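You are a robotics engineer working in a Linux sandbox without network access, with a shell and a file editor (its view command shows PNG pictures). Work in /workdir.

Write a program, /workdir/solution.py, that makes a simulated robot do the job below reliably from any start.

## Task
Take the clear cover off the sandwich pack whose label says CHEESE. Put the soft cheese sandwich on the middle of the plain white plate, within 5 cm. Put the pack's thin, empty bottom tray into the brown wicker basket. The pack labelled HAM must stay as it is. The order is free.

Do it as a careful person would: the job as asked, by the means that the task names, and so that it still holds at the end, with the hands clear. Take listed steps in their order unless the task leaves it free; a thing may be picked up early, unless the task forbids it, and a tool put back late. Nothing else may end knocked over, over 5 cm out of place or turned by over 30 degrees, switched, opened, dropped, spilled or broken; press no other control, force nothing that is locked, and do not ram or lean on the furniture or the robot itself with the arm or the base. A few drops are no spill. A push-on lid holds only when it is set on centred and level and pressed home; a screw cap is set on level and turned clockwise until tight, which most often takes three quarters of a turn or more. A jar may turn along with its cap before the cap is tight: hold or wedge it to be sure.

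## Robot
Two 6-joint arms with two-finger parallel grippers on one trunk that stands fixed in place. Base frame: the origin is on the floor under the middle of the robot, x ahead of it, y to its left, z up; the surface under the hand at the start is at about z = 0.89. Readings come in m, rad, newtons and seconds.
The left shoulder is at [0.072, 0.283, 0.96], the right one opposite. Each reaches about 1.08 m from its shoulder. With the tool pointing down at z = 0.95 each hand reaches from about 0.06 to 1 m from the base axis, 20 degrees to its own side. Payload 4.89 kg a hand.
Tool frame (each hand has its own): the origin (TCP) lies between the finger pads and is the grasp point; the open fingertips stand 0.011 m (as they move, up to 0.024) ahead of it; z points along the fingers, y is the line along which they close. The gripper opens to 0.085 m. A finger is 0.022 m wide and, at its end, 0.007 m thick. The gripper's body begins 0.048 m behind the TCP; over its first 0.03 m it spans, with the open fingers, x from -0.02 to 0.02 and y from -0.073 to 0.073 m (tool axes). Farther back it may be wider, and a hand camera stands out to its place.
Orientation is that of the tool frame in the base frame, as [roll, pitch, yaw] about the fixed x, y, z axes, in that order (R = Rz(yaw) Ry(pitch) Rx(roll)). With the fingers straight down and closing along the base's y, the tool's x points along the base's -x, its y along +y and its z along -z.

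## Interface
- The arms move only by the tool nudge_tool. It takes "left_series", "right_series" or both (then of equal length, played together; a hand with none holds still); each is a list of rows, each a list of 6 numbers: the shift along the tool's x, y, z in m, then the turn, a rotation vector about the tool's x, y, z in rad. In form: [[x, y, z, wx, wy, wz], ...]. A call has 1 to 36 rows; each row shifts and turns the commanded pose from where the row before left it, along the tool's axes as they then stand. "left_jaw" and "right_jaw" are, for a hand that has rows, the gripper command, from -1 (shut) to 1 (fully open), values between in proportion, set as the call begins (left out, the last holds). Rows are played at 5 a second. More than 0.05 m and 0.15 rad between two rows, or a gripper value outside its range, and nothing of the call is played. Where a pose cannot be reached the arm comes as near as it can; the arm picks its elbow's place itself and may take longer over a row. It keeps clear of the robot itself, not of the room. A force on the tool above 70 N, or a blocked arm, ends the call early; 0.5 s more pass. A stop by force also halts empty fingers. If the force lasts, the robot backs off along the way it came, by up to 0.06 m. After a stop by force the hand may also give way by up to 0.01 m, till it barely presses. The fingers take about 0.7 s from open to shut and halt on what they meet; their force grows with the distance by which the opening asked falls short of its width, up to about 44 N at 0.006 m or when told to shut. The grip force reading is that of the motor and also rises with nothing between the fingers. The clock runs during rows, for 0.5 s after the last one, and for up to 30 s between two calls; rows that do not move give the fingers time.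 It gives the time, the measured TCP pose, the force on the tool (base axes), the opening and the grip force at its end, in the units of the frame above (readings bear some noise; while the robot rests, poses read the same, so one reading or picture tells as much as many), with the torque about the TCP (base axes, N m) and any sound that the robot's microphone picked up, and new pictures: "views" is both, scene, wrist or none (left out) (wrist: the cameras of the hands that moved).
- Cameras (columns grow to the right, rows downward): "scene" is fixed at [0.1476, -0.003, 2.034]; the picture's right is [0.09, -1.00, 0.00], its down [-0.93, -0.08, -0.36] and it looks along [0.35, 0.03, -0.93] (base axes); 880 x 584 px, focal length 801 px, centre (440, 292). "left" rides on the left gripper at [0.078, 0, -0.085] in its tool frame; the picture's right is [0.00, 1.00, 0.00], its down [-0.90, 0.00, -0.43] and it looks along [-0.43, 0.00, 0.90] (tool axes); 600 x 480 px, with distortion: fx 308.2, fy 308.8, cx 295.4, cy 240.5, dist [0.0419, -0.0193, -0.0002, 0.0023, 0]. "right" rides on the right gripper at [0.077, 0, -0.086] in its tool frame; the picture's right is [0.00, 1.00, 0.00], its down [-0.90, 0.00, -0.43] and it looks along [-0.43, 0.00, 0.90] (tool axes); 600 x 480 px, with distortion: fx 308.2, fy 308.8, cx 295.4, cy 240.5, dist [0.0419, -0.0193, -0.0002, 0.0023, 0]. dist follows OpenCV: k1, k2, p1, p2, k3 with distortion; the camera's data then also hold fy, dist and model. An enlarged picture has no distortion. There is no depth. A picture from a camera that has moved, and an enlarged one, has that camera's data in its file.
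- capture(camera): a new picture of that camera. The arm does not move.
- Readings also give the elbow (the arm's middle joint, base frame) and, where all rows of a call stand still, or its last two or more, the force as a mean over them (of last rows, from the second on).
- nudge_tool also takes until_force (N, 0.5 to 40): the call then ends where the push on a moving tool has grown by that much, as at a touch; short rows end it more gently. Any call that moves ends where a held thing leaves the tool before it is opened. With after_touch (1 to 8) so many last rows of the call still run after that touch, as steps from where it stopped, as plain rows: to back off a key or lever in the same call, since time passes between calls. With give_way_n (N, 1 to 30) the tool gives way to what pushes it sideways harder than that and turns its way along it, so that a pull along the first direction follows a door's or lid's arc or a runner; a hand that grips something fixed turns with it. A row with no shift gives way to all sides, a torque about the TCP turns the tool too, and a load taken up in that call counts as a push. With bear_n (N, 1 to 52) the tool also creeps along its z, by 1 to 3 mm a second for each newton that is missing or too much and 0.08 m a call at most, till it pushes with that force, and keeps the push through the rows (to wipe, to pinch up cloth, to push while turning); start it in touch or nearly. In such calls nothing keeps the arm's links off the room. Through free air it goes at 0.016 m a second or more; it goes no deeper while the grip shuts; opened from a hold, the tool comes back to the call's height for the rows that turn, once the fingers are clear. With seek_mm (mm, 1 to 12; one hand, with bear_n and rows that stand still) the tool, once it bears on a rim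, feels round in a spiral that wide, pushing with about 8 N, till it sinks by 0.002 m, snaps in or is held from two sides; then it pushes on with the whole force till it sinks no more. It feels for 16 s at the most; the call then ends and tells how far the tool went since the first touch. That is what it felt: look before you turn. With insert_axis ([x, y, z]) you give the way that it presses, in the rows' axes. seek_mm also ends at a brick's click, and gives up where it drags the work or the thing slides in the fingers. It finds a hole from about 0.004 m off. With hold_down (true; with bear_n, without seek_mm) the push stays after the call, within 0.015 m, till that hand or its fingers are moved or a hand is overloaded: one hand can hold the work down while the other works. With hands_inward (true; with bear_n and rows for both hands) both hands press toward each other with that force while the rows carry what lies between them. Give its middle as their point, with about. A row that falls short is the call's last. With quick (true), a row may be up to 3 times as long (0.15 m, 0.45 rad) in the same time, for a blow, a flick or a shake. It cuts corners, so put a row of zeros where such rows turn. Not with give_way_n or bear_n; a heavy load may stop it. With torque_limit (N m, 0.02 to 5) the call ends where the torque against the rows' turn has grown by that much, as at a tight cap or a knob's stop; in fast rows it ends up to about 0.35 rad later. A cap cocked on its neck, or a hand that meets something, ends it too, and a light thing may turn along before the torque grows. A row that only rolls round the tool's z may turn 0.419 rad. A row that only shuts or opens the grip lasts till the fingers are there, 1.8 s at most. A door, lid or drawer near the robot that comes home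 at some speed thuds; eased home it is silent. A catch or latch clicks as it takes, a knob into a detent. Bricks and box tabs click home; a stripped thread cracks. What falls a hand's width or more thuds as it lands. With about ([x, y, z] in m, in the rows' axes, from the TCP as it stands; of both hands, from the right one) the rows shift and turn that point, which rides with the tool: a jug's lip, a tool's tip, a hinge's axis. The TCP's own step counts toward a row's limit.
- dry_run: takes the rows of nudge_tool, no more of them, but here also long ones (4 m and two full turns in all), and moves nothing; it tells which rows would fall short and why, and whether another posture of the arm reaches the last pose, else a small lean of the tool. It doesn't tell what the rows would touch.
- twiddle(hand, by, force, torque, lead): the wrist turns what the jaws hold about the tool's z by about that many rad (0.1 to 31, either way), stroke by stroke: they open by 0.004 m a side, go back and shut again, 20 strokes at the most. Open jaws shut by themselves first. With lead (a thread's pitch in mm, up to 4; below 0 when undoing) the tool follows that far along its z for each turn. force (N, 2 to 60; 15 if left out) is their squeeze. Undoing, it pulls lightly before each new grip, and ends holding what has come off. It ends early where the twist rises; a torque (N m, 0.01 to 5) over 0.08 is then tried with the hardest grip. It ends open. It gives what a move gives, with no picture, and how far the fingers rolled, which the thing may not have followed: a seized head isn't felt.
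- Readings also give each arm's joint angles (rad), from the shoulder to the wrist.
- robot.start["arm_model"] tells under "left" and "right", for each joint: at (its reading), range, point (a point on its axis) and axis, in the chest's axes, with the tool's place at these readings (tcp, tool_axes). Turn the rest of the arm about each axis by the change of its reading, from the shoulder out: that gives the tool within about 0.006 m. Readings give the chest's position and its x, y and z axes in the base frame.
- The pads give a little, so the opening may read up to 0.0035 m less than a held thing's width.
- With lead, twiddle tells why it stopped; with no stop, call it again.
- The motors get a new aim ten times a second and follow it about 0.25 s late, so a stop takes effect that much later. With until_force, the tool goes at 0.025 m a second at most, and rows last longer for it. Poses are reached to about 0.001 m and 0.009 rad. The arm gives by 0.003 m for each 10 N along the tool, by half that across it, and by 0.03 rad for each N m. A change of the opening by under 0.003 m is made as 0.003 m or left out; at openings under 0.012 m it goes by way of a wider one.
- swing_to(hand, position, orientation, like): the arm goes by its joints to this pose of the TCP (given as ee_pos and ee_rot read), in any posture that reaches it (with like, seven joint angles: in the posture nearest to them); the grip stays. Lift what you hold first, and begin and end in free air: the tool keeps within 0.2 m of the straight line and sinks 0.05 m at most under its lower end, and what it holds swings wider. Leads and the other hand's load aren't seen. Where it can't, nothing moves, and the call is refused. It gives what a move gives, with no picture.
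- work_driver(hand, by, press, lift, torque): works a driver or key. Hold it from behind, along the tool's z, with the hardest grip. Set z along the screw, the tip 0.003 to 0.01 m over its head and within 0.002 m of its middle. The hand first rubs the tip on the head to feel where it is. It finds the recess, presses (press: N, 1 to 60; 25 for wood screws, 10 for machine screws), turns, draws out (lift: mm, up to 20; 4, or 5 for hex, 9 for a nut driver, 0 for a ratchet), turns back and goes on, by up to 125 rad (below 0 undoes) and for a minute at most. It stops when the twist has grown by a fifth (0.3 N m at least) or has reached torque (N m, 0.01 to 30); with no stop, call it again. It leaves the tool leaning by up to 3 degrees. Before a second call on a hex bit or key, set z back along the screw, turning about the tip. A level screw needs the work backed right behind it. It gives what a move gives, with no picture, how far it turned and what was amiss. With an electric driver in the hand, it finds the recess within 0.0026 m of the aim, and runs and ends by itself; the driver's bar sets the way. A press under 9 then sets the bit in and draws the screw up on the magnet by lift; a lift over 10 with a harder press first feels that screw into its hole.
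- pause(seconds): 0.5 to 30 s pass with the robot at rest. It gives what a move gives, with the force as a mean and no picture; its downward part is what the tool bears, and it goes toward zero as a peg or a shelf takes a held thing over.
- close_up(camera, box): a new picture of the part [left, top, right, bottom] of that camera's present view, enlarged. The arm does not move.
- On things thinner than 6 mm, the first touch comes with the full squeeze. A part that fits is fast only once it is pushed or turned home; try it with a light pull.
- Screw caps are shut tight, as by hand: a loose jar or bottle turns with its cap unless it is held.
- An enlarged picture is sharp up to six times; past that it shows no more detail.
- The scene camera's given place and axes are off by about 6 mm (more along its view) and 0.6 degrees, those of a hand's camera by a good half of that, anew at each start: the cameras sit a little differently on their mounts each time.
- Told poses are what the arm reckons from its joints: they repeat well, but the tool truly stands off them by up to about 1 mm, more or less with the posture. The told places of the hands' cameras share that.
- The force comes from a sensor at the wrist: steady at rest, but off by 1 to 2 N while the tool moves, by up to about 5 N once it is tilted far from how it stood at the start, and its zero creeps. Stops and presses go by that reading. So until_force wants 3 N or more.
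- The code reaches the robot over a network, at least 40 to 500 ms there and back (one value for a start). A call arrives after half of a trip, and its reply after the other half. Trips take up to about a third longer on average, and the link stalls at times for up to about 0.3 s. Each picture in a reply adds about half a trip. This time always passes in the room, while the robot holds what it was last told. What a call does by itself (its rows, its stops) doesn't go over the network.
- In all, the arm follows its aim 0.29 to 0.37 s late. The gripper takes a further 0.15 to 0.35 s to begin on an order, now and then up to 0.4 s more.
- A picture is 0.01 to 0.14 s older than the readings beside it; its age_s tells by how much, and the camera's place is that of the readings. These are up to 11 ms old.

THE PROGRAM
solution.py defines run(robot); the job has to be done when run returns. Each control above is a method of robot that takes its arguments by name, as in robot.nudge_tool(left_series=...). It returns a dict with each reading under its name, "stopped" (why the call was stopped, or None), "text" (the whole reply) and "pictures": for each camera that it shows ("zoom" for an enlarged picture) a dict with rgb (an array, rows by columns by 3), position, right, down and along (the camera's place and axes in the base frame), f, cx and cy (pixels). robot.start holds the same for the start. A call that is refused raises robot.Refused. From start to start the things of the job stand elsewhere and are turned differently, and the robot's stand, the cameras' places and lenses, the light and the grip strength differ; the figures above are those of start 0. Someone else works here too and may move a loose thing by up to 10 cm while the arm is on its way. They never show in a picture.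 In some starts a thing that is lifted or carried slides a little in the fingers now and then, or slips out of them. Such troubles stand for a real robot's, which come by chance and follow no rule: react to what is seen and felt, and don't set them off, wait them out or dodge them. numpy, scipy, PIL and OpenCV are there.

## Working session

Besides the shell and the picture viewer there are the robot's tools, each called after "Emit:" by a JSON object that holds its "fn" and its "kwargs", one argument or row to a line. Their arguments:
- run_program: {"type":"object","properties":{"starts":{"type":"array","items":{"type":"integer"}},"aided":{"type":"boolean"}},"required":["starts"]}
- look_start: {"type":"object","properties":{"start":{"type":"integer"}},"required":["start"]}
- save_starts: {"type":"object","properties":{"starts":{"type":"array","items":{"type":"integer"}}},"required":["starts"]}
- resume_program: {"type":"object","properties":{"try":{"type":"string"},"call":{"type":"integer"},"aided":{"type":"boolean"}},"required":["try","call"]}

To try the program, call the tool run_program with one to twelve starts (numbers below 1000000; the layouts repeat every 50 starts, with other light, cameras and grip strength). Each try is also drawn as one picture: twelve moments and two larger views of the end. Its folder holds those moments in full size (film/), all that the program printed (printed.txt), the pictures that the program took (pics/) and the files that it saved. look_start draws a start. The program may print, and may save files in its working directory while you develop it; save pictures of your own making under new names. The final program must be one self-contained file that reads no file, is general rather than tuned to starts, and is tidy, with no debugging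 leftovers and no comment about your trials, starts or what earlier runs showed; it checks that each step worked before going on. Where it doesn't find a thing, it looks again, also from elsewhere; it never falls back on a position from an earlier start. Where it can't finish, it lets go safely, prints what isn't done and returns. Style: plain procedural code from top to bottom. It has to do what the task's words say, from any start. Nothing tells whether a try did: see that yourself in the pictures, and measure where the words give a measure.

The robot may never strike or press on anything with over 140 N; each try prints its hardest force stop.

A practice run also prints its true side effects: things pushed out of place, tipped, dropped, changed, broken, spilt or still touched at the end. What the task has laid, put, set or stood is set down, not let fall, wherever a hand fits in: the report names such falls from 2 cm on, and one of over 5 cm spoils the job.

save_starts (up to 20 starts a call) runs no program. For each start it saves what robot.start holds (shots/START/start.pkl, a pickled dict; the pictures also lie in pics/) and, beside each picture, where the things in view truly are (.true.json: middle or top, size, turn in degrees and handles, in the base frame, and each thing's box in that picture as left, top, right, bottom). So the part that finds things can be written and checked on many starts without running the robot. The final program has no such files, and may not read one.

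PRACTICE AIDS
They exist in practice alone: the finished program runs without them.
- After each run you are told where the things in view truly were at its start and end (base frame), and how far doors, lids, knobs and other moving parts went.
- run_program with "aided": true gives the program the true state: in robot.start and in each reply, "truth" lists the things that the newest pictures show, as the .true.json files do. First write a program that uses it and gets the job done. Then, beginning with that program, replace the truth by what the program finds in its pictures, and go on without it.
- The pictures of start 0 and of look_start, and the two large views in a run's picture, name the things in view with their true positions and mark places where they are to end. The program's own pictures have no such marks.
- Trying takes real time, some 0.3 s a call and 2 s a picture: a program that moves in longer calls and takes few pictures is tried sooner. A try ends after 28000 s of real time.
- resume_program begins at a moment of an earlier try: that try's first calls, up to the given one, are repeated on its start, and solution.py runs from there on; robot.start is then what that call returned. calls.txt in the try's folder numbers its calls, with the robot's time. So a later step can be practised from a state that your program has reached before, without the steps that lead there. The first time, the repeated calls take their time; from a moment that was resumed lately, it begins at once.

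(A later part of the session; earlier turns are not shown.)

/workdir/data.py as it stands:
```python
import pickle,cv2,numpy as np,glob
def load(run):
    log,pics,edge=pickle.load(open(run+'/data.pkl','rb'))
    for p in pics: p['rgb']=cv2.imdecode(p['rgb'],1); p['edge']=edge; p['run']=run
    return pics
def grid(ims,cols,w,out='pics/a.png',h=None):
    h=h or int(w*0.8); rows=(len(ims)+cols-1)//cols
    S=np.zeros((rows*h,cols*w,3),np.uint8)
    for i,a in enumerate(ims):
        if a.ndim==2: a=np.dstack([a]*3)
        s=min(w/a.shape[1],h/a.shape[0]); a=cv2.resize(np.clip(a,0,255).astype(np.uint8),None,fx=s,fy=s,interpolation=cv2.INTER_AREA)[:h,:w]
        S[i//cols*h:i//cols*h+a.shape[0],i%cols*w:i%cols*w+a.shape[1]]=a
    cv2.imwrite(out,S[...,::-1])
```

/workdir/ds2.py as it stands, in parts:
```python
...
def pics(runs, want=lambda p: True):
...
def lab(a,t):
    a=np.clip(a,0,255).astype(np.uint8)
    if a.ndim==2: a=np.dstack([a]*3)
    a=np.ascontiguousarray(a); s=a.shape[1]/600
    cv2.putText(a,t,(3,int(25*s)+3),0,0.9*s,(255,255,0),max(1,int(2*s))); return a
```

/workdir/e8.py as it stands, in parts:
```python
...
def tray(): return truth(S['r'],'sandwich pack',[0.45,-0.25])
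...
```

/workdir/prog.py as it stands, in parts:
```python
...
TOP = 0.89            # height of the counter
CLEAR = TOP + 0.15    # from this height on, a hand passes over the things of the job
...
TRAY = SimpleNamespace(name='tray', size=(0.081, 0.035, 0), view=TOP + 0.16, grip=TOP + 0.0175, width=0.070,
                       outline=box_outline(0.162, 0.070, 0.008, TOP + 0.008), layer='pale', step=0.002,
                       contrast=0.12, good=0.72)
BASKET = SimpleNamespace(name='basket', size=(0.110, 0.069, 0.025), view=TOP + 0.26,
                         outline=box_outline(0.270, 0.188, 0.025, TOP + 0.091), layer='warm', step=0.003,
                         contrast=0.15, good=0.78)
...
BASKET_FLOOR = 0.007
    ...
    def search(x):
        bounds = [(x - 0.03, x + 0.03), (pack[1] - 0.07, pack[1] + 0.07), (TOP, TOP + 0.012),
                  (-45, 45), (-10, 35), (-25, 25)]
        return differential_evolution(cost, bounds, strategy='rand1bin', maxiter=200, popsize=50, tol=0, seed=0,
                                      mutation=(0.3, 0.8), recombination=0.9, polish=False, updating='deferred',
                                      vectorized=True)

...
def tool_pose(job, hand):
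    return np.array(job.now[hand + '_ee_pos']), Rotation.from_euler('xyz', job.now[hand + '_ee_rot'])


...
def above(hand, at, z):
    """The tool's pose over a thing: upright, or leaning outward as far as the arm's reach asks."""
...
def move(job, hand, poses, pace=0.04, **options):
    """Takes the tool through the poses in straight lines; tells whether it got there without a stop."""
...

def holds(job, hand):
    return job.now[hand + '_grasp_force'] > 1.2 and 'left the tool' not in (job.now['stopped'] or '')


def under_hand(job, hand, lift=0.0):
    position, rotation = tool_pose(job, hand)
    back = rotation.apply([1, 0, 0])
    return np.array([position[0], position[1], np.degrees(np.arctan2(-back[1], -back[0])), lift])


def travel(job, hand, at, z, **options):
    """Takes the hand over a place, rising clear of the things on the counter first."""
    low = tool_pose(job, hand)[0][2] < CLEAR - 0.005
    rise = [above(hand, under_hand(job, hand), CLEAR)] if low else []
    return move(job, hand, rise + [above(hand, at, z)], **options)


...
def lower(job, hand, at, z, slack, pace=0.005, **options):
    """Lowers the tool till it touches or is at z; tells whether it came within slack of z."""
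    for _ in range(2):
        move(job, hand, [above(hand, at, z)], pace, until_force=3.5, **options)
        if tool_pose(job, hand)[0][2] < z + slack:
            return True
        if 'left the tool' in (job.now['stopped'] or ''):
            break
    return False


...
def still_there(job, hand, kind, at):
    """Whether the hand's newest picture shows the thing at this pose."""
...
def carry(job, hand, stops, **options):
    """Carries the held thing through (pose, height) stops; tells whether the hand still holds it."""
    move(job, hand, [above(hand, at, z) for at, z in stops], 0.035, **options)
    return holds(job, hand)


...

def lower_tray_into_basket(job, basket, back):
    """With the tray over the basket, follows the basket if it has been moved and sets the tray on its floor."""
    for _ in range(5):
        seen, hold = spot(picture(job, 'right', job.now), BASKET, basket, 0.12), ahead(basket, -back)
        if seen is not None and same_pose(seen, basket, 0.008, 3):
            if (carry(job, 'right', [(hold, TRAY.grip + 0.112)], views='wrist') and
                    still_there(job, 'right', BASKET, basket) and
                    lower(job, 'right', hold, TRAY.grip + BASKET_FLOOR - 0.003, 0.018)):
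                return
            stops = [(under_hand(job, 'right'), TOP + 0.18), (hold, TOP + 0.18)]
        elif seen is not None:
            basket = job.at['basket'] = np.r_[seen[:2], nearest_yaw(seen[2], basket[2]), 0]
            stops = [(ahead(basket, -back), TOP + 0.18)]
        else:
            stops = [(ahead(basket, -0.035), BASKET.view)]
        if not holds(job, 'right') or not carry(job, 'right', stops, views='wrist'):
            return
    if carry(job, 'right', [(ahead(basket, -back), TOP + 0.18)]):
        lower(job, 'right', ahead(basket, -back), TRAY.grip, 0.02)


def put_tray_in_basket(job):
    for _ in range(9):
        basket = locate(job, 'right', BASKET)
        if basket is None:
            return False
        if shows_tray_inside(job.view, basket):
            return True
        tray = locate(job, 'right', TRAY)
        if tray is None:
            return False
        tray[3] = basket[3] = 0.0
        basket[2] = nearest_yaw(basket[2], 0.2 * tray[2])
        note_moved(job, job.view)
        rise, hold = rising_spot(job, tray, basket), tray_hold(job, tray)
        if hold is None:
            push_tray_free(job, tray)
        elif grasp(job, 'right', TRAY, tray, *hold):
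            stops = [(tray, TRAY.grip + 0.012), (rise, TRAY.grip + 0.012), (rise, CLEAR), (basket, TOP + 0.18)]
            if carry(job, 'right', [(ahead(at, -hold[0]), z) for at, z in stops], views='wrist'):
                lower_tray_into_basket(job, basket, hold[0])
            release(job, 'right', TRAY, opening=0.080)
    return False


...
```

```bash
cd /workdir; grep -n "bring_pack\|via_point\|grasp cover\|close_in cover" runs/050_start130/log.txt | cut -c1-260 | sed 's/L \[[^]]*\] [0-9.]* [0-9.-]* //' | head -70; cat > t27.py <<'E'
import glob,re
for r in sorted(glob.glob('runs/04[5-9]*')+glob.glob('runs/05*')):
    L=open(r+'/log.txt').read().split('\n')
    c=[l for l in L if 'move<carry<bring_pack' in l]
    lo=[l for l in L if 'move<lower<bring_pack' in l]
    print(r[5:],len(c),[re.search(r'R \[([^]]*)\] (\S+) (\S+)',l).groups() for l in c[:1]+lo[:1]], [l[-60:] for l in c if '!' in l])
E
python3 t27.py | cut -c1-220
```

```text
10:  2    8.4 - close_in cover [ 0.6178 -0.101   0.1186  0.0141] err -2.2 -1.0 0.1
14:  3   10.5 - close_in cover [ 0.6179 -0.1013  0.2394  0.0129] err -2.1 -1.3 0.2
50: 18   58.5 - close_in cover [ 0.6188 -0.1006  0.2604  0.01  ] err -1.2 -0.6 0.3
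52: 18   58.5 - via_point cover [ 0.5255 -0.1003  0.1302  0.    ] 
53: 19   61.3 . move<grasp<bring_pack_to_edge<take_cover_off R [0.6187, -0.101, 0.9999] 0.0851 0.0 
55: 20   64.8 . move<lower<grasp<bring_pack_to_edge R [0.6191, -0.1012, 0.9519] 0.0851 0.0 
57: 21   67.5 . set_jaws<grasp<bring_pack_to_edge<take_cover_off R [0.619, -0.1012, 0.9522] 0.0659 19.9 
58: 21   67.5 - grasp cover True 
59: 22   70.7 . move<carry<bring_pack_to_edge<take_cover_off R [0.432, -0.0994, 0.9607] 0.0653 17.6 
61: 23   72.3 . move<lower<bring_pack_to_edge<take_cover_off R [0.4314, -0.0998, 0.9608] 0.0653 17.9 stopped in row 3 (right hand): the force on the tool changed by as much as was asked; the 
63: 24   74.2 . set_jaws<release<bring_pack_to_edge<take_cover_off R [0.4321, -0.0989, 0.9607] 0.0851 0.1 
64: 25   76.2 . move<release<bring_pack_to_edge<take_cover_off R [0.4314, -0.1012, 1.04] 0.0851 0.0 
69: 27   79.8 - close_in cover [ 0.461  -0.1    -0.4804  0.0101] err -1.0 -0.9 0.5
72: 27   79.8 - via_point cover [ 0.4466 -0.1    -0.2402  0.    ] 
73: 28   82.5 . move<grasp<bring_pack_to_edge<take_cover_off R [0.4604, -0.0999, 0.9998] 0.0851 0.0 
75: 29   86.0 . move<lower<grasp<bring_pack_to_edge R [0.4612, -0.0993, 0.9519] 0.0851 0.0 
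77: 30   88.4 . set_jaws<grasp<bring_pack_to_edge<take_cover_off R [0.4613, -0.0993, 0.9521] 0.0659 19.1 
78: 30   88.4 - grasp cover True 
79: 31   90.9 . move<carry<bring_pack_to_edge<take_cover_off R [0.4322, -0.1003, 0.9601] 0.0653 17.1 
81: 32   92.4 . move<lower<bring_pack_to_edge<take_cover_off R [0.4324, -0.1003, 0.9601] 0.0653 16.9 stopped in row 3 (right hand): the force on the tool changed by as much as was asked; the 
83: 33   94.2 . set_jaws<release<bring_pack_to_edge<take_cover_off R [0.4323, -0.1004, 0.9601] 0.0851 0.0 
84: 34   96.2 . move<release<bring_pack_to_edge<take_cover_off R [0.4322, -0.1003, 1.0396] 0.0851 0.1 
89: 36   99.7 - close_in cover [ 0.4429 -0.1004  0.259   0.0105] err -1.1 -0.4 0.3
92: 36   99.7 - via_point cover [ 0.4376 -0.1002  0.1295  0.    ] 
93: 37  102.5 . move<grasp<bring_pack_to_edge<take_cover_off R [0.4429, -0.1005, 1.0007] 0.0851 0.2 
95: 38  106.0 . move<lower<grasp<bring_pack_to_edge R [0.4431, -0.1004, 0.9513] 0.0851 0.1 
97: 39  108.7 . set_jaws<grasp<bring_pack_to_edge<take_cover_off R [0.4431, -0.1005, 0.9516] 0.0664 19.6 
98: 39  108.7 - grasp cover True 
99: 40  110.5 . move<carry<bring_pack_to_edge<take_cover_off R [0.432, -0.0999, 0.9603] 0.0664 20.0 
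101: 41  112.3 . move<lower<bring_pack_to_edge<take_cover_off R [0.4321, -0.0999, 0.952] 0.0664 19.4 
103: 42  114.1 . set_jaws<release<bring_pack_to_edge<take_cover_off R [0.432, -0.0999, 0.9519] 0.0851 0.1 
104: 43  116.1 . move<release<bring_pack_to_edge<take_cover_off R [0.4318, -0.1001, 1.0403] 0.0851 0.0 
107: 44  117.7 - close_in cover [ 0.4325 -0.1003 -0.6249  0.0101] err -0.5 -0.3 0.4
110: 44  117.7 - bring_pack_to_edge  [ 0.4325 -0.1003 -0.6249  0.009 ] 
118: 49  136.7 - close_in cover [ 0.4332 -0.1004 -1.2459  0.0092] err 0.2 -0.3 -0.2
126: 52  145.6 - grasp cover True 
140: 60  162.9 - close_in cover [ 0.6284 -0.1015  0.0198 -0.    ] err 0.4 -0.5 0.0
152: 66  188.0 - via_point sandwich [ 0.453  -0.0312 -0.6252  0.    ] 
045_start0 0 [('0.3852, -0.0501, 0.9532', '0.0661', '34.0')] []
045_start14 0 [('0.4321, -0.0993, 0.9531', '0.066', '21.7')] []
045_start16 0 [('0.4329, -0.05, 0.9523', '0.066', '17.2')] []
045_start21 0 [('0.4836, -0.0997, 0.9529', '0.0661', '21.9')] []
045_start22 0 [('0.4321, -0.0999, 0.9525', '0.0663', '20.9')] []
045_start24 0 [('0.433, -0.1003, 0.9527', '0.0659', '17.0')] []
045_start27 0 [('0.3844, -0.0499, 0.9528', '0.066', '18.4')] []
045_start3 0 [('0.4323, -0.0498, 0.952', '0.0661', '39.7')] []
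045_start5 0 [('0.4833, -0.0997, 0.9526', '0.0663', '19.1')] []
045_start9 0 [('0.4327, -0.1504, 0.9524', '0.066', '18.4')] []
046_start0 0 [('0.388, -0.0509, 0.9528', '0.0661', '34.8')] []
046_start14 0 [('0.4313, -0.0996, 0.9591', '0.0655', '17.7')] []
046_start16 0 [('0.433, -0.05, 0.9525', '0.066', '16.6')] []
046_start21 0 [('0.4833, -0.1002, 0.9529', '0.0661', '22.5')] []
046_start24 0 [('0.4339, -0.0997, 0.9523', '0.0659', '17.6')] []
046_start3 0 [('0.4315, -0.0497, 0.9528', '0.0661', '34.7')] []
046_start5 0 [('0.4835, -0.1001, 0.9522', '0.0663', '19.3')] []
046_start9 0 [('0.4328, -0.1498, 0.9528', '0.066', '18.4')] []
047_start100 1 [('0.384, -0.0506, 0.96', '0.066', '15.9'), ('0.3849, -0.0496, 0.9525', '0.066', '15.9')] []
047_start101 1 [('0.3825, -0.05, 0.9585', '0.0659', '19.4'), ('0.3839, -0.0496, 0.9527', '0.0659', '19.2')] []
047_start102 1 [('0.4337, -0.1012, 0.9592', '0.066', '25.1'), ('0.4336, -0.0997, 0.9527', '0.066', '24.9')] []
047_start103 1 [('0.4393, -0.0495, 0.9591', '0.066', '17.8'), ('0.4391, -0.0502, 0.9526', '0.066', '18.0')] []
047_start104 1 [('0.4814, -0.0505, 0.9597', '0.0665', '23.0'), ('0.4816, -0.0491, 0.9529', '0.0665', '22.9')] []
047_start105 1 [('0.4815, -0.1001, 0.9587', '0.0659', '18.7'), ('0.4819, -0.1003, 0.9532', '0.0659', '18.2')] []
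047_start106 1 [('0.4805, -0.1506, 0.9605', '0.066', '19.0'), ('0.4814, -0.1491, 0.9522', '0.066', '19.0')] []
047_start107 1 [('0.3832, -0.1002, 0.9603', '0.066', '19.1'), ('0.3828, -0.1004, 0.9524', '0.066', '19.1')] []
047_start108 1 [('0.4355, -0.1493, 0.9584', '0.0661', '21.0'), ('0.4344, -0.15, 0.9527', '0.0661', '20.7')] []
047_start109 2 [('0.4329, -0.1492, 0.9602', '0.0653', '22.0'), ('0.4328, -0.1492, 0.9602', '0.0653', '22.2')] []
047_start110 1 [('0.4336, -0.1506, 0.9591', '0.0659', '19.8'), ('0.4342, -0.1504, 0.9526', '0.0659', '19.7')] []
047_start111 1 [('0.4346, -0.0507, 0.9581', '0.066', '21.4'), ('0.4342, -0.0498, 0.9528', '0.066', '21.2')] []
048_start101 1 [('0.3837, -0.0501, 0.9595', '0.0659', '18.6'), ('0.3836, -0.0498, 0.9526', '0.0659', '19.0')] []
048_start102 1 [('0.4332, -0.1008, 0.9595', '0.066', '25.4'), ('0.433, -0.0999, 0.9522', '0.066', '25.1')] []
048_start106 2 [('0.4812, -0.1496, 0.9605', '0.0653', '19.4'), ('0.4808, -0.1496, 0.9605', '0.0653', '19.7')] []
049_start112 1 [('0.3872, -0.149, 0.961', '0.066', '17.7'), ('0.3869, -0.1499, 0.9525', '0.066', '17.1')] []
049_start113 1 [('0.4318, -0.15, 0.9598', '0.066', '17.7'), ('0.4319, -0.1502, 0.9526', '0.066', '17.3')] []
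049_start114 1 [('0.4329, -0.091, 0.9588', '0.0659', '17.9'), ('0.4337, -0.0904, 0.9526', '0.0659', '18.3')] []
049_start115 1 [('0.4327, -0.1009, 0.9599', '0.066', '21.4'), ('0.4327, -0.0996, 0.9522', '0.066', '20.9')] []
049_start116 1 [('0.432, -0.05, 0.959', '0.0661', '20.2'), ('0.4337, -0.0498, 0.9524', '0.0661', '20.4')] []
049_start117 1 [('0.4347, -0.1002, 0.9594', '0.0659', '19.4'), ('0.4338, -0.0994, 0.9527', '0.0659', '19.1')] []
049_start118 1 [('0.4843, -0.0992, 0.9594', '0.066', '19.8'), ('0.4838, -0.1005, 0.9522', '0.066', '19.7')] []
049_start119 1 [('0.4329, -0.1507, 0.9596', '0.0659', '19.6'), ('0.4325, -0.1497, 0.9531', '0.0659', '19.3')] []
049_start120 1 [('0.3862, -0.1405, 0.9587', '0.0659', '20.3'), ('0.3868, -0.1401, 0.9524', '0.0659', '20.5')] []
049_start121 1 [('0.4821, -0.0996, 0.959', '0.0659', '16.4'), ('0.4836, -0.0999, 0.9525', '0.0659', '17.3')] []
049_start122 1 [('0.4331, -0.1001, 0.9589', '0.066', '25.5'), ('0.4333, -0.1, 0.9522', '0.066', '25.3')] []
049_start123 1 [('0.3827, -0.0511, 0.96', '0.0659', '18.6'), ('0.3825, -0.0492, 0.9526', '0.0659', '18.3')] []
050_start124 1 [('0.4342, -0.0998, 0.9591', '0.0659', '25.0'), ('0.435, -0.1, 0.9526', '0.0659', '25.1')] []
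050_start125 1 [('0.4825, -0.1007, 0.9588', '0.066', '24.0'), ('0.4825, -0.0999, 0.9532', '0.066', '25.1')] []
050_start126 1 [('0.4886, -0.0515, 0.9587', '0.066', '18.3'), ('0.4882, -0.0499, 0.9534', '0.066', '18.0')] []
050_start127 1 [('0.383, -0.0597, 0.96', '0.066', '22.4'), ('0.3847, -0.0603, 0.953', '0.066', '22.7')] []
050_start128 1 [('0.4345, -0.1002, 0.9596', '0.066', '16.9'), ('0.4345, -0.1005, 0.9524', '0.066', '17.0')] []
050_start129 1 [('0.4315, -0.0506, 0.9596', '0.066', '20.3'), ('0.4315, -0.0505, 0.9531', '0.066', '20.2')] []
050_start130 3 [('0.432, -0.0994, 0.9607', '0.0653', '17.6'), ('0.4314, -0.0998, 0.9608', '0.0653', '17.9')] []
050_start131 1 [('0.4828, -0.0496, 0.9583', '0.0661', '28.5'), ('0.4827, -0.0497, 0.9531', '0.0661', '28.5')] []
050_start132 1 [('0.3801, -0.1009, 0.9602', '0.066', '18.3'), ('0.3808, -0.1, 0.9526', '0.066', '18.4')] []
050_start133 1 [('0.4318, -0.0606, 0.9593', '0.0661', '28.3'), ('0.4326, -0.0598, 0.9529', '0.0661', '28.1')] []
050_start134 1 [('0.4327, -0.0499, 0.9595', '0.0659', '24.2'), ('0.4328, -0.0499, 0.9531', '0.0659', '24.4')] []
050_start135 1 [('0.4334, -0.1011, 0.9589', '0.066', '20.8'), ('0.4336, -0.0997, 0.9526', '0.066', '21.2')] []
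```

```bash
cd /workdir; cp prog.py prog_v050.py; python3 - <<'E'
s=open('prog.py').read()
def rep(a,b):
    global s
    assert s.count(a)==1,(s.count(a),a)
    s=s.replace(a,b)
rep('''def holds(job, hand):
    return job.now[hand + '_grasp_force'] > 1.2 and 'left the tool' not in (job.now['stopped'] or '')
''','''def stopped_as(job, words):
    return words in (job.now['stopped'] or '')


def holds(job, hand):
    return job.now[hand + '_grasp_force'] > 1.2 and not stopped_as(job, 'left the tool')
''')
rep('''    """Takes the hand over a place, rising clear of the things on the counter first."""
    low = tool_pose(job, hand)[0][2] < CLEAR - 0.005
    rise = [above(hand, under_hand(job, hand), CLEAR)] if low else []
    return move(job, hand, rise + [above(hand, at, z)], **options)
''','''    """Takes the hand over a place, rising clear of the things on the counter first and never turning round the back."""
    here, height = under_hand(job, hand), tool_pose(job, hand)[0][2]
    stops = [(here, CLEAR)] if height < CLEAR - 0.005 else []
    if abs(at[2] - here[2]) > 150:
        stops.append(((here[:3] + at[:3]) / 2, z))
    return move(job, hand, [above(hand, *stop) for stop in stops + [(at, z)]], **options)
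''')
rep('''        if 'left the tool' in (job.now['stopped'] or ''):
            break
''','''        if stopped_as(job, 'left the tool') or stopped_as(job, 'blocked'):
            break
''')
rep('''def lower_tray_into_basket(job, basket, back):''','''def lower_aslant(job, hold):
    """Where the forearm has met something on its right, sets the tray down with the wrist leaning away from that."""
    for lean in (0.17, 0.34):
        slant = Rotation.from_rotvec([-0.8 * lean, -0.6 * lean, 0])
        foot = hold + (0.04 * lean, -0.055 * lean, 0, 0)
        high, low = [(position, slant * rotation) for position, rotation in
                     (above('right', foot, z) for z in (TOP + 0.18, TRAY.grip + BASKET_FLOOR))]
        move(job, 'right', [above('right', under_hand(job, 'right'), CLEAR), high], 0.02)
        move(job, 'right', [low], 0.005, until_force=3.5)
        if not stopped_as(job, 'blocked'):
            break


def lower_tray_into_basket(job, basket, back):''')
rep('''            if (carry(job, 'right', [(hold, TRAY.grip + 0.112)], views='wrist') and
                    still_there(job, 'right', BASKET, basket) and
                    lower(job, 'right', hold, TRAY.grip + BASKET_FLOOR - 0.003, 0.018)):
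                return
''','''            down = (carry(job, 'right', [(hold, TRAY.grip + 0.112)], views='wrist') and
                    still_there(job, 'right', BASKET, basket) and
                    lower(job, 'right', hold, TRAY.grip + BASKET_FLOOR - 0.003, 0.018))
            if stopped_as(job, 'blocked') and holds(job, 'right'):
                lower_aslant(job, hold)
                return
            if down:
                return
''')
rep('''        basket[2] = nearest_yaw(basket[2], 0.2 * tray[2])
''','''        basket[2] = nearest_yaw(basket[2], -45)    # so the hand, behind the tray's middle, is on the near left side
''')
rep('''            stops = [(tray, TRAY.grip + 0.012), (rise, TRAY.grip + 0.012), (rise, CLEAR), (basket, TOP + 0.18)]
''','''            stops = [(tray, TRAY.grip + 0.012), (rise, TRAY.grip + 0.012), (rise, CLEAR),
                     ((rise + basket) / 2, TOP + 0.165), (basket, TOP + 0.18)]
''')
open('prog.py','w').write(s)
E
cat mk2.sh; cat > xold.py <<'E'
_src = open(__file__).read() if False else None
_ny = nearest_yaw
def nearest_yaw(yaw, to=0.0): return _ny(yaw, 0.0 if to == -45 else to)
E
./mk2.sh xold.py; python3 -c "import solution"; tail -5 solution.py | cut -c1-100; grep -n "_ny" solution.py
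```

```text
#!/bin/bash
cat prog.py dev.py $1 > solution.py; python -m py_compile solution.py
        pickle.dump((_D['log'], _D['pics'], 0), open('data.pkl', 'wb'))
        open('log.txt', 'w').write('\n'.join(_D['log']) + '\n')
_src = open(__file__).read() if False else None
_ny = nearest_yaw
def nearest_yaw(yaw, to=0.0): return _ny(yaw, 0.0 if to == -45 else to)
1104:_ny = nearest_yaw
1105:def nearest_yaw(yaw, to=0.0): return _ny(yaw, 0.0 if to == -45 else to)
```

Emit:
{"fn": "run_program", "kwargs": {
  "starts": [125],
  "aided": true
}}

```text
start 125: the program ran to its end; ended at 216 s after 80 calls; force stops 0; side effects: none; picture: runs/051_start125/film.png
truly, at the start (base frame, m): sandwich pack middle [0.67, -0.1, 0.894], turned -90.0 degrees; cheese sandwich middle [0.669, -0.101, 0.915]; side plate middle [0.689, 0.154, 0.9], turned -14.0 degrees; wicker basket middle [0.861, -0.413, 0.939], turned -106.0 degrees; sandwich pack cover middle [0.666, -0.1, 0.939], turned -90.0 degrees
truly, at the end (base frame, m): sandwich pack middle [0.869, -0.425, 0.9], turned -15.0 degrees; cheese sandwich middle [0.693, 0.155, 0.918]; side plate middle [0.689, 0.154, 0.9], turned -14.0 degrees; wicker basket middle [0.861, -0.413, 0.939], turned -106.0 degrees; fork middle [0.627, -0.741, 0.907], turned -37.0 degrees; fork middle [0.608, -0.765, 0.903], turned -34.0 degrees
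truly, parts that move: microwave door turns from 0 (shut) to 98 (open) degrees: 0 at the start, 0 to 0 on the way, 0 at the end
The job is done.
```

```bash
cd /workdir; tail -32 runs/051_start125/log.txt | cut -c1-280 | sed 's/L \[[^]]*\] [0-9.]* [0-9.-]* //'; python3 - <<'E'
from ds2 import *
from PIL import Image
L=list(pics(['051_start125'],lambda p:p['n']>66))
Image.fromarray(np.hstack([lab(p['rgb'],str(p['n'])) for p in L[-3:]])).save('/tmp/a.png')
E
```

```text
 66  174.0 - has_flange  False 
 66  174.0 - close_in tray [ 0.4826 -0.1018  0.2308  0.0007] err -0.4 -1.8 0.2
 66  174.0 - scan_outline plate [0.6818 0.1443 0.     0.0072] 1.0 0.13 err -7.2 -9.7 0.0
 66  174.0 - scan_outline basket [  0.7523  -0.5216 -90.       0.    ] 0.0 0.0 err -108.7 -108.6 16.0
 66  174.0 - rising_spot  [ 0.5426 -0.3018  0.2308  0.    ] 
 66  174.0 - tray_hold  0.06 0.02 
 67  176.8 . move<grasp<put_tray_in_basket R [0.4214, -0.102, 0.9477] 0.0852 0.0 
 67  176.8 - still_there tray True fit 0.98 off [-0.0855  0.183   0.1117 -1.4652]
 68  180.4 . move<lower<grasp<put_tray_in_basket R [0.4218, -0.1019, 0.8929] 0.0852 0.1 
 68  180.4 - lower  True 
 68  180.4 - still_there tray True fit 0.99 off [ 1.0036  0.0206  0.0491 -0.9618]
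 69  182.2 . set_jaws<grasp<put_tray_in_basket R [0.4218, -0.1019, 0.8929] 0.07 23.9 
 69  182.2 - grasp tray True 
 70  187.9 . move<carry<put_tray_in_basket R [0.8442, -0.4728, 1.0667] 0.07 24.4 
 70  187.9 - carry  True 
 70  187.9 - scan_outline basket [ 0.8607 -0.4142 73.9039  0.0004] 0.97 0.43 err -0.3 -1.2 -0.1
 71  189.7 . move<carry<lower_tray_into_basket<put_tray_in_basket R [0.8444, -0.4729, 1.0204] 0.07 23.9 
 71  189.7 - carry  True 
 71  189.7 - still_there basket True fit 0.96 off [-0.6089 -0.4883  0.1951  1.3275]
 72  194.9 ! move<lower<lower_tray_into_basket<put_tray_in_basket R [0.8375, -0.4589, 0.9596] 0.07 23.9 stopped in row 18 (right hand): the arm was blocked (forearm on something outside); the co
 72  194.9 ! lower  False 
 73  197.2 . move<lower_aslant<lower_tray_into_basket<put_tray_in_basket R [0.8504, -0.482, 1.0701] 0.07 24.5 
 74  204.8 . move<lower_aslant<lower_tray_into_basket<put_tray_in_basket R [0.8521, -0.4826, 0.9184] 0.07 24.5 stopped in row 32 (right hand): the force on the tool changed by as much as was asked; the
 75  206.3 . set_jaws<release<put_tray_in_basket R [0.8521, -0.4825, 0.9184] 0.0801 0.1 
 76  208.2 . move<release<put_tray_in_basket R [0.8524, -0.4827, 1.0398] 0.0801 0.1 
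 77  209.7 . set_jaws<release<put_tray_in_basket R [0.8525, -0.4827, 1.0399] 0.0848 0.0 
 78  211.4 . move<travel<view_from<close_in R [0.8505, -0.4475, 1.1501] 0.0848 0.0 
 78  211.4 - scan_outline basket [ 0.8606 -0.4136 74.4094  0.0012] 0.97 0.9 err -0.4 -0.6 0.4
 78  211.4 - close_in basket [ 0.8606 -0.4136 74.4094  0.0012] err -0.4 -0.6 0.4
 78  211.4 - shows_tray_inside  True 
 79  212.8 . move<travel<rest<clear_hands R [0.8505, -0.4476, 1.1499] 0.0848 0.1 
 80  216.2 . move<travel<rest<clear_hands R [0.3805, -0.4801, 1.1477] 0.0848 0.0 
```

View /tmp/a.png

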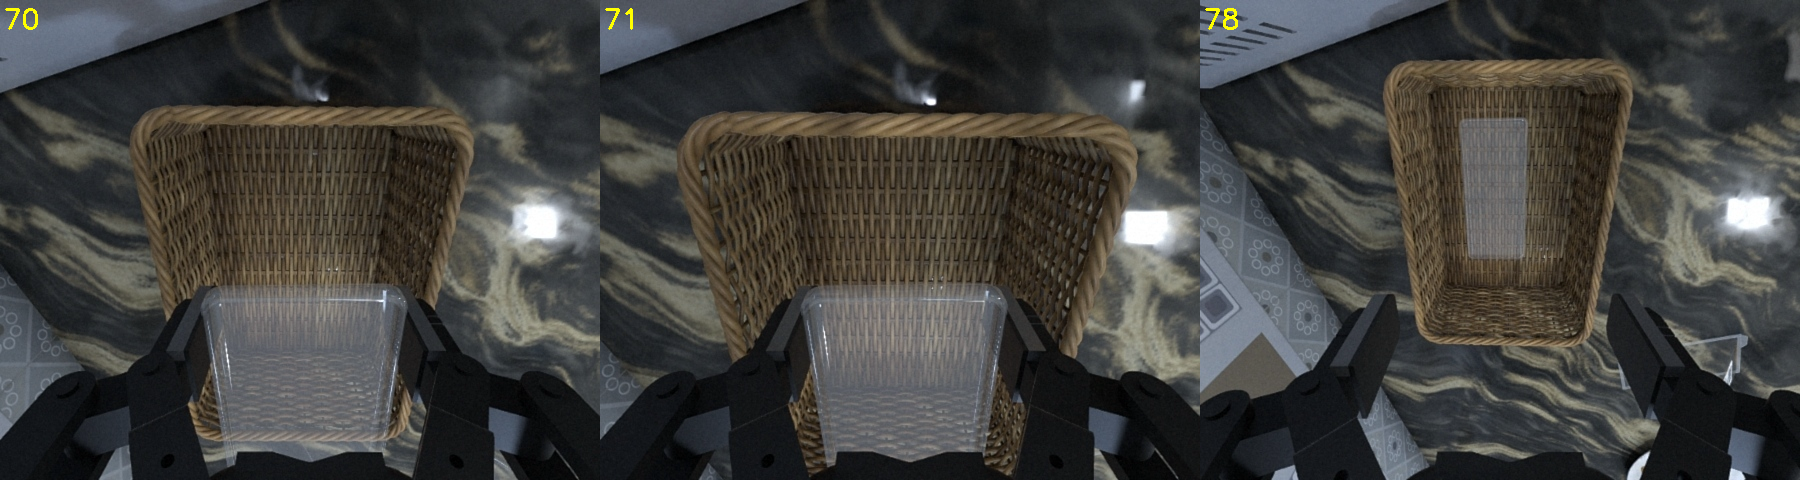

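```bash
cd /workdir; ./mk2.sh; cat bang.sh
```

```text
#!/bin/bash
for d in $(ls -dv runs/$1_start*); do echo == $d; grep '!' $d/log.txt | grep -v 'heard: pop' | sed 's/stopped in row/row/; s/; the commanded.*th//' | cut -c1-230; done
```

Emit:
{"fn": "run_program", "kwargs": {
  "starts": [151,153,156,157,159,160,161,171,173,175,184,186],
  "aided": true
}}

```text
start 151: the program ran to its end; ended at 192 s after 77 calls; force stops 0; side effects: none; picture: runs/052_start151/film.png
truly, at the start (base frame, m): sandwich pack middle [0.57, -0.05, 0.894], turned -90.0 degrees; cheese sandwich middle [0.569, -0.05, 0.915]; side plate middle [0.633, 0.18, 0.9], turned 81.0 degrees; wicker basket middle [0.763, -0.301, 0.939], turned -117.0 degrees; sandwich pack cover middle [0.566, -0.05, 0.939], turned -90.0 degrees
truly, at the end (base frame, m): sandwich pack middle [0.763, -0.299, 0.9], turned 152.0 degrees; cheese sandwich middle [0.637, 0.179, 0.918]; side plate middle [0.633, 0.18, 0.9], turned 81.0 degrees; wicker basket middle [0.763, -0.301, 0.939], turned -117.0 degrees; fork middle [0.527, -0.691, 0.907], turned -37.0 degrees; fork middle [0.509, -0.715, 0.903], turned -34.0 degrees; spotted plate middle [0.5, -0.75, 0.899], turned -90.0 degrees; sandwich pack cover middle [0.706, 0.535, 0.939], turned -96.0 degrees; ham sandwich middle [0.71, 0.535, 0.916]; microwave door middle [0.675, -0.752, 1.043], turned to 0.0 degrees (shut 0.0, open 98.0); mug middle [0.67, 0.665, 0.937], turned -140.0 degrees; sandwich pack middle [0.71, 0.535, 0.894], turned -96.0 degrees
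truly, parts that move: microwave door turns from 0 (shut) to 98 (open) degrees: 0 at the start, 0 to 0 on the way, 0 at the end
The job is done.

start 153: the program ran to its end; ended at 215 s after 79 calls; force stops 0; side effects: none; picture: runs/052_start153/film.png
truly, at the start (base frame, m): sandwich pack middle [0.62, -0.05, 0.894], turned -90.0 degrees; cheese sandwich middle [0.619, -0.05, 0.915]; side plate middle [0.601, 0.15, 0.9], turned -100.0 degrees; wicker basket middle [0.617, -0.365, 0.939], turned 55.0 degrees; sandwich pack cover middle [0.616, -0.05, 0.939], turned -90.0 degrees
truly, at the end (base frame, m): sandwich pack middle [0.618, -0.363, 0.9], turned 146.0 degrees; cheese sandwich middle [0.604, 0.15, 0.918]; side plate middle [0.601, 0.15, 0.9], turned -100.0 degrees; wicker basket middle [0.617, -0.365, 0.939], turned 55.0 degrees; fork middle [0.577, -0.691, 0.907], turned -37.0 degrees; fork middle [0.559, -0.715, 0.903], turned -34.0 degrees; spotted plate middle [0.55, -0.75, 0.899], turned -90.0 degrees; sandwich pack cover middle [0.756, 0.535, 0.939], turned -96.0 degrees; ham sandwich middle [0.76, 0.535, 0.916]
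truly, parts that move: microwave door turns from 0 (shut) to 98 (open) degrees: 0 at the start, 0 to 0 on the way, 0 at the end
The job is done.

start 156: the program ran to its end; ended at 213 s after 79 calls; force stops 0; side effects: none; picture: runs/052_start156/film.png
truly, at the start (base frame, m): sandwich pack middle [0.67, -0.15, 0.894], turned -90.0 degrees; cheese sandwich middle [0.669, -0.15, 0.915]; side plate middle [0.836, 0.131, 0.9], turned 93.0 degrees; wicker basket middle [0.743, -0.501, 0.939], turned -92.0 degrees; sandwich pack cover middle [0.666, -0.15, 0.939], turned -90.0 degrees
truly, at the end (base frame, m): sandwich pack middle [0.741, -0.5, 0.9], turned 179.0 degrees; cheese sandwich middle [0.84, 0.131, 0.918]; side plate middle [0.836, 0.131, 0.9], turned 93.0 degrees; wicker basket middle [0.743, -0.501, 0.939], turned -92.0 degrees
truly, parts that move: microwave door turns from 0 (shut) to 98 (open) degrees: 0 at the start, 0 to 0 on the way, 0 at the end
The job is done.

start 157: the program ran to its end; ended at 220 s after 79 calls; force stops 0; side effects: none; picture: runs/052_start157/film.png
truly, at the start (base frame, m): sandwich pack middle [0.57, -0.1, 0.894], turned -90.0 degrees; cheese sandwich middle [0.569, -0.101, 0.915]; side plate middle [0.65, 0.072, 0.9], turned 83.0 degrees; wicker basket middle [0.66, -0.319, 0.939], turned 48.0 degrees; sandwich pack cover middle [0.566, -0.1, 0.939], turned -90.0 degrees
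truly, at the end (base frame, m): sandwich pack middle [0.663, -0.316, 0.9], turned 137.0 degrees; cheese sandwich middle [0.654, 0.071, 0.918]; side plate middle [0.65, 0.072, 0.9], turned 83.0 degrees; wicker basket middle [0.66, -0.319, 0.939], turned 48.0 degrees; fork middle [0.527, -0.741, 0.907], turned -37.0 degrees; sandwich pack cover middle [0.706, 0.485, 0.939], turned -96.0 degrees; mug middle [0.67, 0.615, 0.937], turned -140.0 degrees; fork middle [0.508, -0.765, 0.903], turned -34.0 degrees; ham sandwich middle [0.71, 0.485, 0.916]; sandwich pack middle [0.71, 0.485, 0.894], turned -96.0 degrees; spotted plate middle [0.5, -0.8, 0.899], turned -90.0 degrees
truly, parts that move: microwave door turns from 0 (shut) to 98 (open) degrees: 0 at the start, 0 to 0 on the way, 0 at the end
The job is done.

start 159: the program ran to its end; ended at 210 s after 76 calls; force stops 0; side effects: none; picture: runs/052_start159/film.png
truly, at the start (base frame, m): sandwich pack middle [0.62, -0.15, 0.894], turned -90.0 degrees; cheese sandwich middle [0.619, -0.151, 0.915]; side plate middle [0.723, 0.174, 0.9], turned 169.0 degrees; wicker basket middle [0.799, -0.409, 0.939], turned 56.0 degrees; sandwich pack cover middle [0.616, -0.15, 0.939], turned -90.0 degrees
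truly, at the end (base frame, m): sandwich pack middle [0.798, -0.407, 0.9], turned 145.0 degrees; cheese sandwich middle [0.726, 0.172, 0.918]; side plate middle [0.723, 0.174, 0.9], turned 169.0 degrees; wicker basket middle [0.799, -0.409, 0.939], turned 56.0 degrees; mug middle [0.72, 0.565, 0.937], turned -140.0 degrees; sandwich pack cover middle [0.756, 0.435, 0.939], turned -96.0 degrees; fork middle [0.577, -0.791, 0.907], turned -37.0 degrees; ham sandwich middle [0.76, 0.435, 0.916]
truly, parts that move: microwave door turns from 0 (shut) to 98 (open) degrees: 0 at the start, 0 to 0 on the way, 0 at the end; top drawer slides from 0 (shut) to 380 (open) mm: 0 at the start, 0 to 0 on the way, 0 at the end
The job is done.

start 160: the program ran to its end; ended at 219 s after 79 calls; force stops 0; side effects: none; picture: runs/052_start160/film.png
truly, at the start (base frame, m): sandwich pack middle [0.62, -0.15, 0.894], turned -90.0 degrees; cheese sandwich middle [0.619, -0.15, 0.915]; side plate middle [0.72, 0.157, 0.9], turned -68.0 degrees; wicker basket middle [0.737, -0.435, 0.939], turned 65.0 degrees; sandwich pack cover middle [0.616, -0.15, 0.939], turned -90.0 degrees
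truly, at the end (base frame, m): sandwich pack middle [0.736, -0.434, 0.9], turned 156.0 degrees; cheese sandwich middle [0.724, 0.157, 0.918]; side plate middle [0.72, 0.157, 0.9], turned -68.0 degrees; wicker basket middle [0.737, -0.435, 0.939], turned 65.0 degrees; mug middle [0.72, 0.565, 0.937], turned -140.0 degrees; sandwich pack cover middle [0.756, 0.435, 0.939], turned -96.0 degrees; fork middle [0.577, -0.791, 0.907], turned -37.0 degrees; ham sandwich middle [0.76, 0.435, 0.916]
truly, parts that move: microwave door turns from 0 (shut) to 98 (open) degrees: 0 at the start, 0 to 0 on the way, 0 at the end
The job is done.

start 161: the program ran to its end; ended at 194 s after 79 calls; force stops 0; side effects: none; picture: runs/052_start161/film.png
truly, at the start (base frame, m): sandwich pack middle [0.62, -0.05, 0.894], turned -90.0 degrees; cheese sandwich middle [0.619, -0.05, 0.915]; side plate middle [0.678, 0.267, 0.9], turned 170.0 degrees; wicker basket middle [0.827, -0.32, 0.939], turned 76.0 degrees; sandwich pack cover middle [0.616, -0.05, 0.939], turned -90.0 degrees
truly, at the end (base frame, m): sandwich pack middle [0.826, -0.318, 0.9], turned 166.0 degrees; cheese sandwich middle [0.68, 0.267, 0.918]; side plate middle [0.678, 0.267, 0.9], turned 170.0 degrees; wicker basket middle [0.827, -0.32, 0.939], turned 76.0 degrees; fork middle [0.577, -0.691, 0.907], turned -37.0 degrees; fork middle [0.559, -0.715, 0.903], turned -34.0 degrees; spotted plate middle [0.55, -0.75, 0.899], turned -90.0 degrees; sandwich pack cover middle [0.756, 0.535, 0.939], turned -96.0 degrees; ham sandwich middle [0.76, 0.535, 0.916]
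truly, parts that move: microwave door turns from 0 (shut) to 98 (open) degrees: 0 at the start, 0 to 0 on the way, 0 at the end; top drawer slides from 0 (shut) to 380 (open) mm: 0 at the start, 0 to 0 on the way, 0 at the end
The job is done.

start 171: the program ran to its end; ended at 197 s after 75 calls; force stops 0; side effects: none; picture: runs/052_start171/film.png
truly, at the start (base frame, m): sandwich pack middle [0.67, -0.1, 0.894], turned -90.0 degrees; cheese sandwich middle [0.669, -0.101, 0.915]; side plate middle [0.677, 0.187, 0.9], turned -71.0 degrees; wicker basket middle [0.647, -0.387, 0.939], turned -113.0 degrees
truly, at the end (base frame, m): sandwich pack middle [0.646, -0.385, 0.9], turned 156.0 degrees; cheese sandwich middle [0.679, 0.187, 0.918]; side plate middle [0.677, 0.187, 0.9], turned -71.0 degrees; wicker basket middle [0.647, -0.387, 0.939], turned -113.0 degrees; fork middle [0.627, -0.741, 0.907], turned -37.0 degrees; fork middle [0.608, -0.765, 0.903], turned -34.0 degrees
truly, parts that move: microwave door turns from 0 (shut) to 98 (open) degrees: 0 at the start, 0 to 0 on the way, 0 at the end
The job is done.

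start 173: the program ran to its end; ended at 196 s after 79 calls; force stops 0; side effects: none; picture: runs/052_start173/film.png
truly, at the start (base frame, m): sandwich pack middle [0.57, -0.05, 0.894], turned -90.0 degrees; cheese sandwich middle [0.569, -0.051, 0.915]; side plate middle [0.493, 0.353, 0.9], turned -76.0 degrees; wicker basket middle [0.784, -0.263, 0.939], turned -113.0 degrees; sandwich pack cover middle [0.566, -0.05, 0.939], turned -90.0 degrees
truly, at the end (base frame, m): sandwich pack middle [0.783, -0.26, 0.9], turned 157.0 degrees; cheese sandwich middle [0.496, 0.352, 0.918]; side plate middle [0.493, 0.353, 0.9], turned -76.0 degrees; wicker basket middle [0.784, -0.263, 0.939], turned -113.0 degrees; fork middle [0.527, -0.691, 0.907], turned -37.0 degrees; fork middle [0.508, -0.715, 0.903], turned -34.0 degrees; spotted plate middle [0.5, -0.75, 0.899], turned -90.0 degrees; sandwich pack cover middle [0.706, 0.535, 0.939], turned -96.0 degrees; ham sandwich middle [0.71, 0.535, 0.916]; microwave door middle [0.675, -0.752, 1.043], turned to 0.0 degrees (shut 0.0, open 98.0); mug middle [0.67, 0.665, 0.937], turned -140.0 degrees; sandwich pack middle [0.71, 0.535, 0.894], turned -96.0 degrees
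truly, parts that move: microwave door turns from 0 (shut) to 98 (open) degrees: 0 at the start, 0 to 0 on the way, 0 at the end; top drawer slides from 0 (shut) to 380 (open) mm: 0 at the start, 0 to 0 on the way, 0 at the end
The job is done.

start 175: the program ran to its end; ended at 206 s after 78 calls; force stops 0; side effects: none; picture: runs/052_start175/film.png
truly, at the start (base frame, m): sandwich pack middle [0.67, -0.1, 0.894], turned -90.0 degrees; cheese sandwich middle [0.669, -0.101, 0.915]; side plate middle [0.689, 0.154, 0.9], turned -14.0 degrees; wicker basket middle [0.861, -0.413, 0.939], turned -106.0 degrees; sandwich pack cover middle [0.666, -0.1, 0.939], turned -90.0 degrees
truly, at the end (base frame, m): sandwich pack middle [0.861, -0.413, 0.9], turned 164.0 degrees; cheese sandwich middle [0.693, 0.155, 0.918]; side plate middle [0.689, 0.154, 0.9], turned -14.0 degrees; wicker basket middle [0.861, -0.413, 0.939], turned -106.0 degrees; fork middle [0.627, -0.741, 0.907], turned -37.0 degrees; fork middle [0.608, -0.765, 0.903], turned -34.0 degrees
truly, parts that move: microwave door turns from 0 (shut) to 98 (open) degrees: 0 at the start, 0 to 0 on the way, 0 at the end
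The job is done.

start 184: the program ran to its end; ended at 187 s after 78 calls; force stops 0; side effects: none; picture: runs/052_start184/film.png
truly, at the start (base frame, m): sandwich pack middle [0.62, -0.05, 0.894], turned -90.0 degrees; cheese sandwich middle [0.619, -0.051, 0.915]; side plate middle [0.728, 0.177, 0.9], turned -58.0 degrees; wicker basket middle [0.714, -0.313, 0.939], turned 74.0 degrees; sandwich pack cover middle [0.616, -0.05, 0.939], turned -90.0 degrees
truly, at the end (base frame, m): sandwich pack middle [0.715, -0.309, 0.9], turned 164.0 degrees; cheese sandwich middle [0.73, 0.177, 0.918]; side plate middle [0.728, 0.177, 0.9], turned -58.0 degrees; wicker basket middle [0.714, -0.313, 0.939], turned 74.0 degrees; fork middle [0.577, -0.691, 0.907], turned -37.0 degrees; fork middle [0.558, -0.715, 0.903], turned -34.0 degrees; spotted plate middle [0.55, -0.75, 0.899], turned -90.0 degrees; sandwich pack cover middle [0.756, 0.535, 0.939], turned -96.0 degrees; ham sandwich middle [0.76, 0.535, 0.916]
truly, parts that move: microwave door turns from 0 (shut) to 98 (open) degrees: 0 at the start, 0 to 0 on the way, 0 at the end
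The job is done.

start 186: the program ran to its end; ended at 202 s after 79 calls; force stops 0; side effects: none; picture: runs/052_start186/film.png
truly, at the start (base frame, m): sandwich pack middle [0.57, -0.05, 0.894], turned -90.0 degrees; cheese sandwich middle [0.569, -0.05, 0.915]; side plate middle [0.586, 0.227, 0.9], turned 12.0 degrees; wicker basket middle [0.745, -0.316, 0.939], turned 55.0 degrees; sandwich pack cover middle [0.566, -0.05, 0.939], turned -90.0 degrees; sandwich pack cover middle [0.706, 0.535, 0.939], turned -96.0 degrees
truly, at the end (base frame, m): sandwich pack middle [0.745, -0.316, 0.9], turned 145.0 degrees; cheese sandwich middle [0.589, 0.228, 0.918]; side plate middle [0.586, 0.227, 0.9], turned 12.0 degrees; wicker basket middle [0.745, -0.316, 0.939], turned 55.0 degrees; fork middle [0.527, -0.691, 0.907], turned -37.0 degrees; fork middle [0.509, -0.715, 0.903], turned -34.0 degrees; spotted plate middle [0.5, -0.75, 0.899], turned -90.0 degrees; sandwich pack cover middle [0.706, 0.535, 0.939], turned -96.0 degrees; ham sandwich middle [0.71, 0.535, 0.916]; microwave door middle [0.675, -0.752, 1.043], turned to 0.0 degrees (shut 0.0, open 98.0); mug middle [0.67, 0.665, 0.937], turned -140.0 degrees; sandwich pack middle [0.71, 0.535, 0.894], turned -96.0 degrees
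truly, parts that move: microwave door turns from 0 (shut) to 98 (open) degrees: 0 at the start, 0 to 0 on the way, 0 at the end
The job is done.
```

```bash
cd /workdir; ./bang.sh 052 | sed 's/L \[[^]]*\] [0-9.]* [0-9.-]* //'
```

```text
== runs/052_start151
== runs/052_start153
== runs/052_start156
== runs/052_start157
== runs/052_start159
== runs/052_start160
== runs/052_start161
== runs/052_start171
== runs/052_start173
== runs/052_start175
== runs/052_start184
 72  177.4 ! move<carry<lower_tray_into_basket<put_tray_in_basket R [0.7317, -0.254, 1.0192] 0.0634 0.1 row 3 (right hand): the held thing left the toole
 72  177.4 ! carry  False 
== runs/052_start186
```

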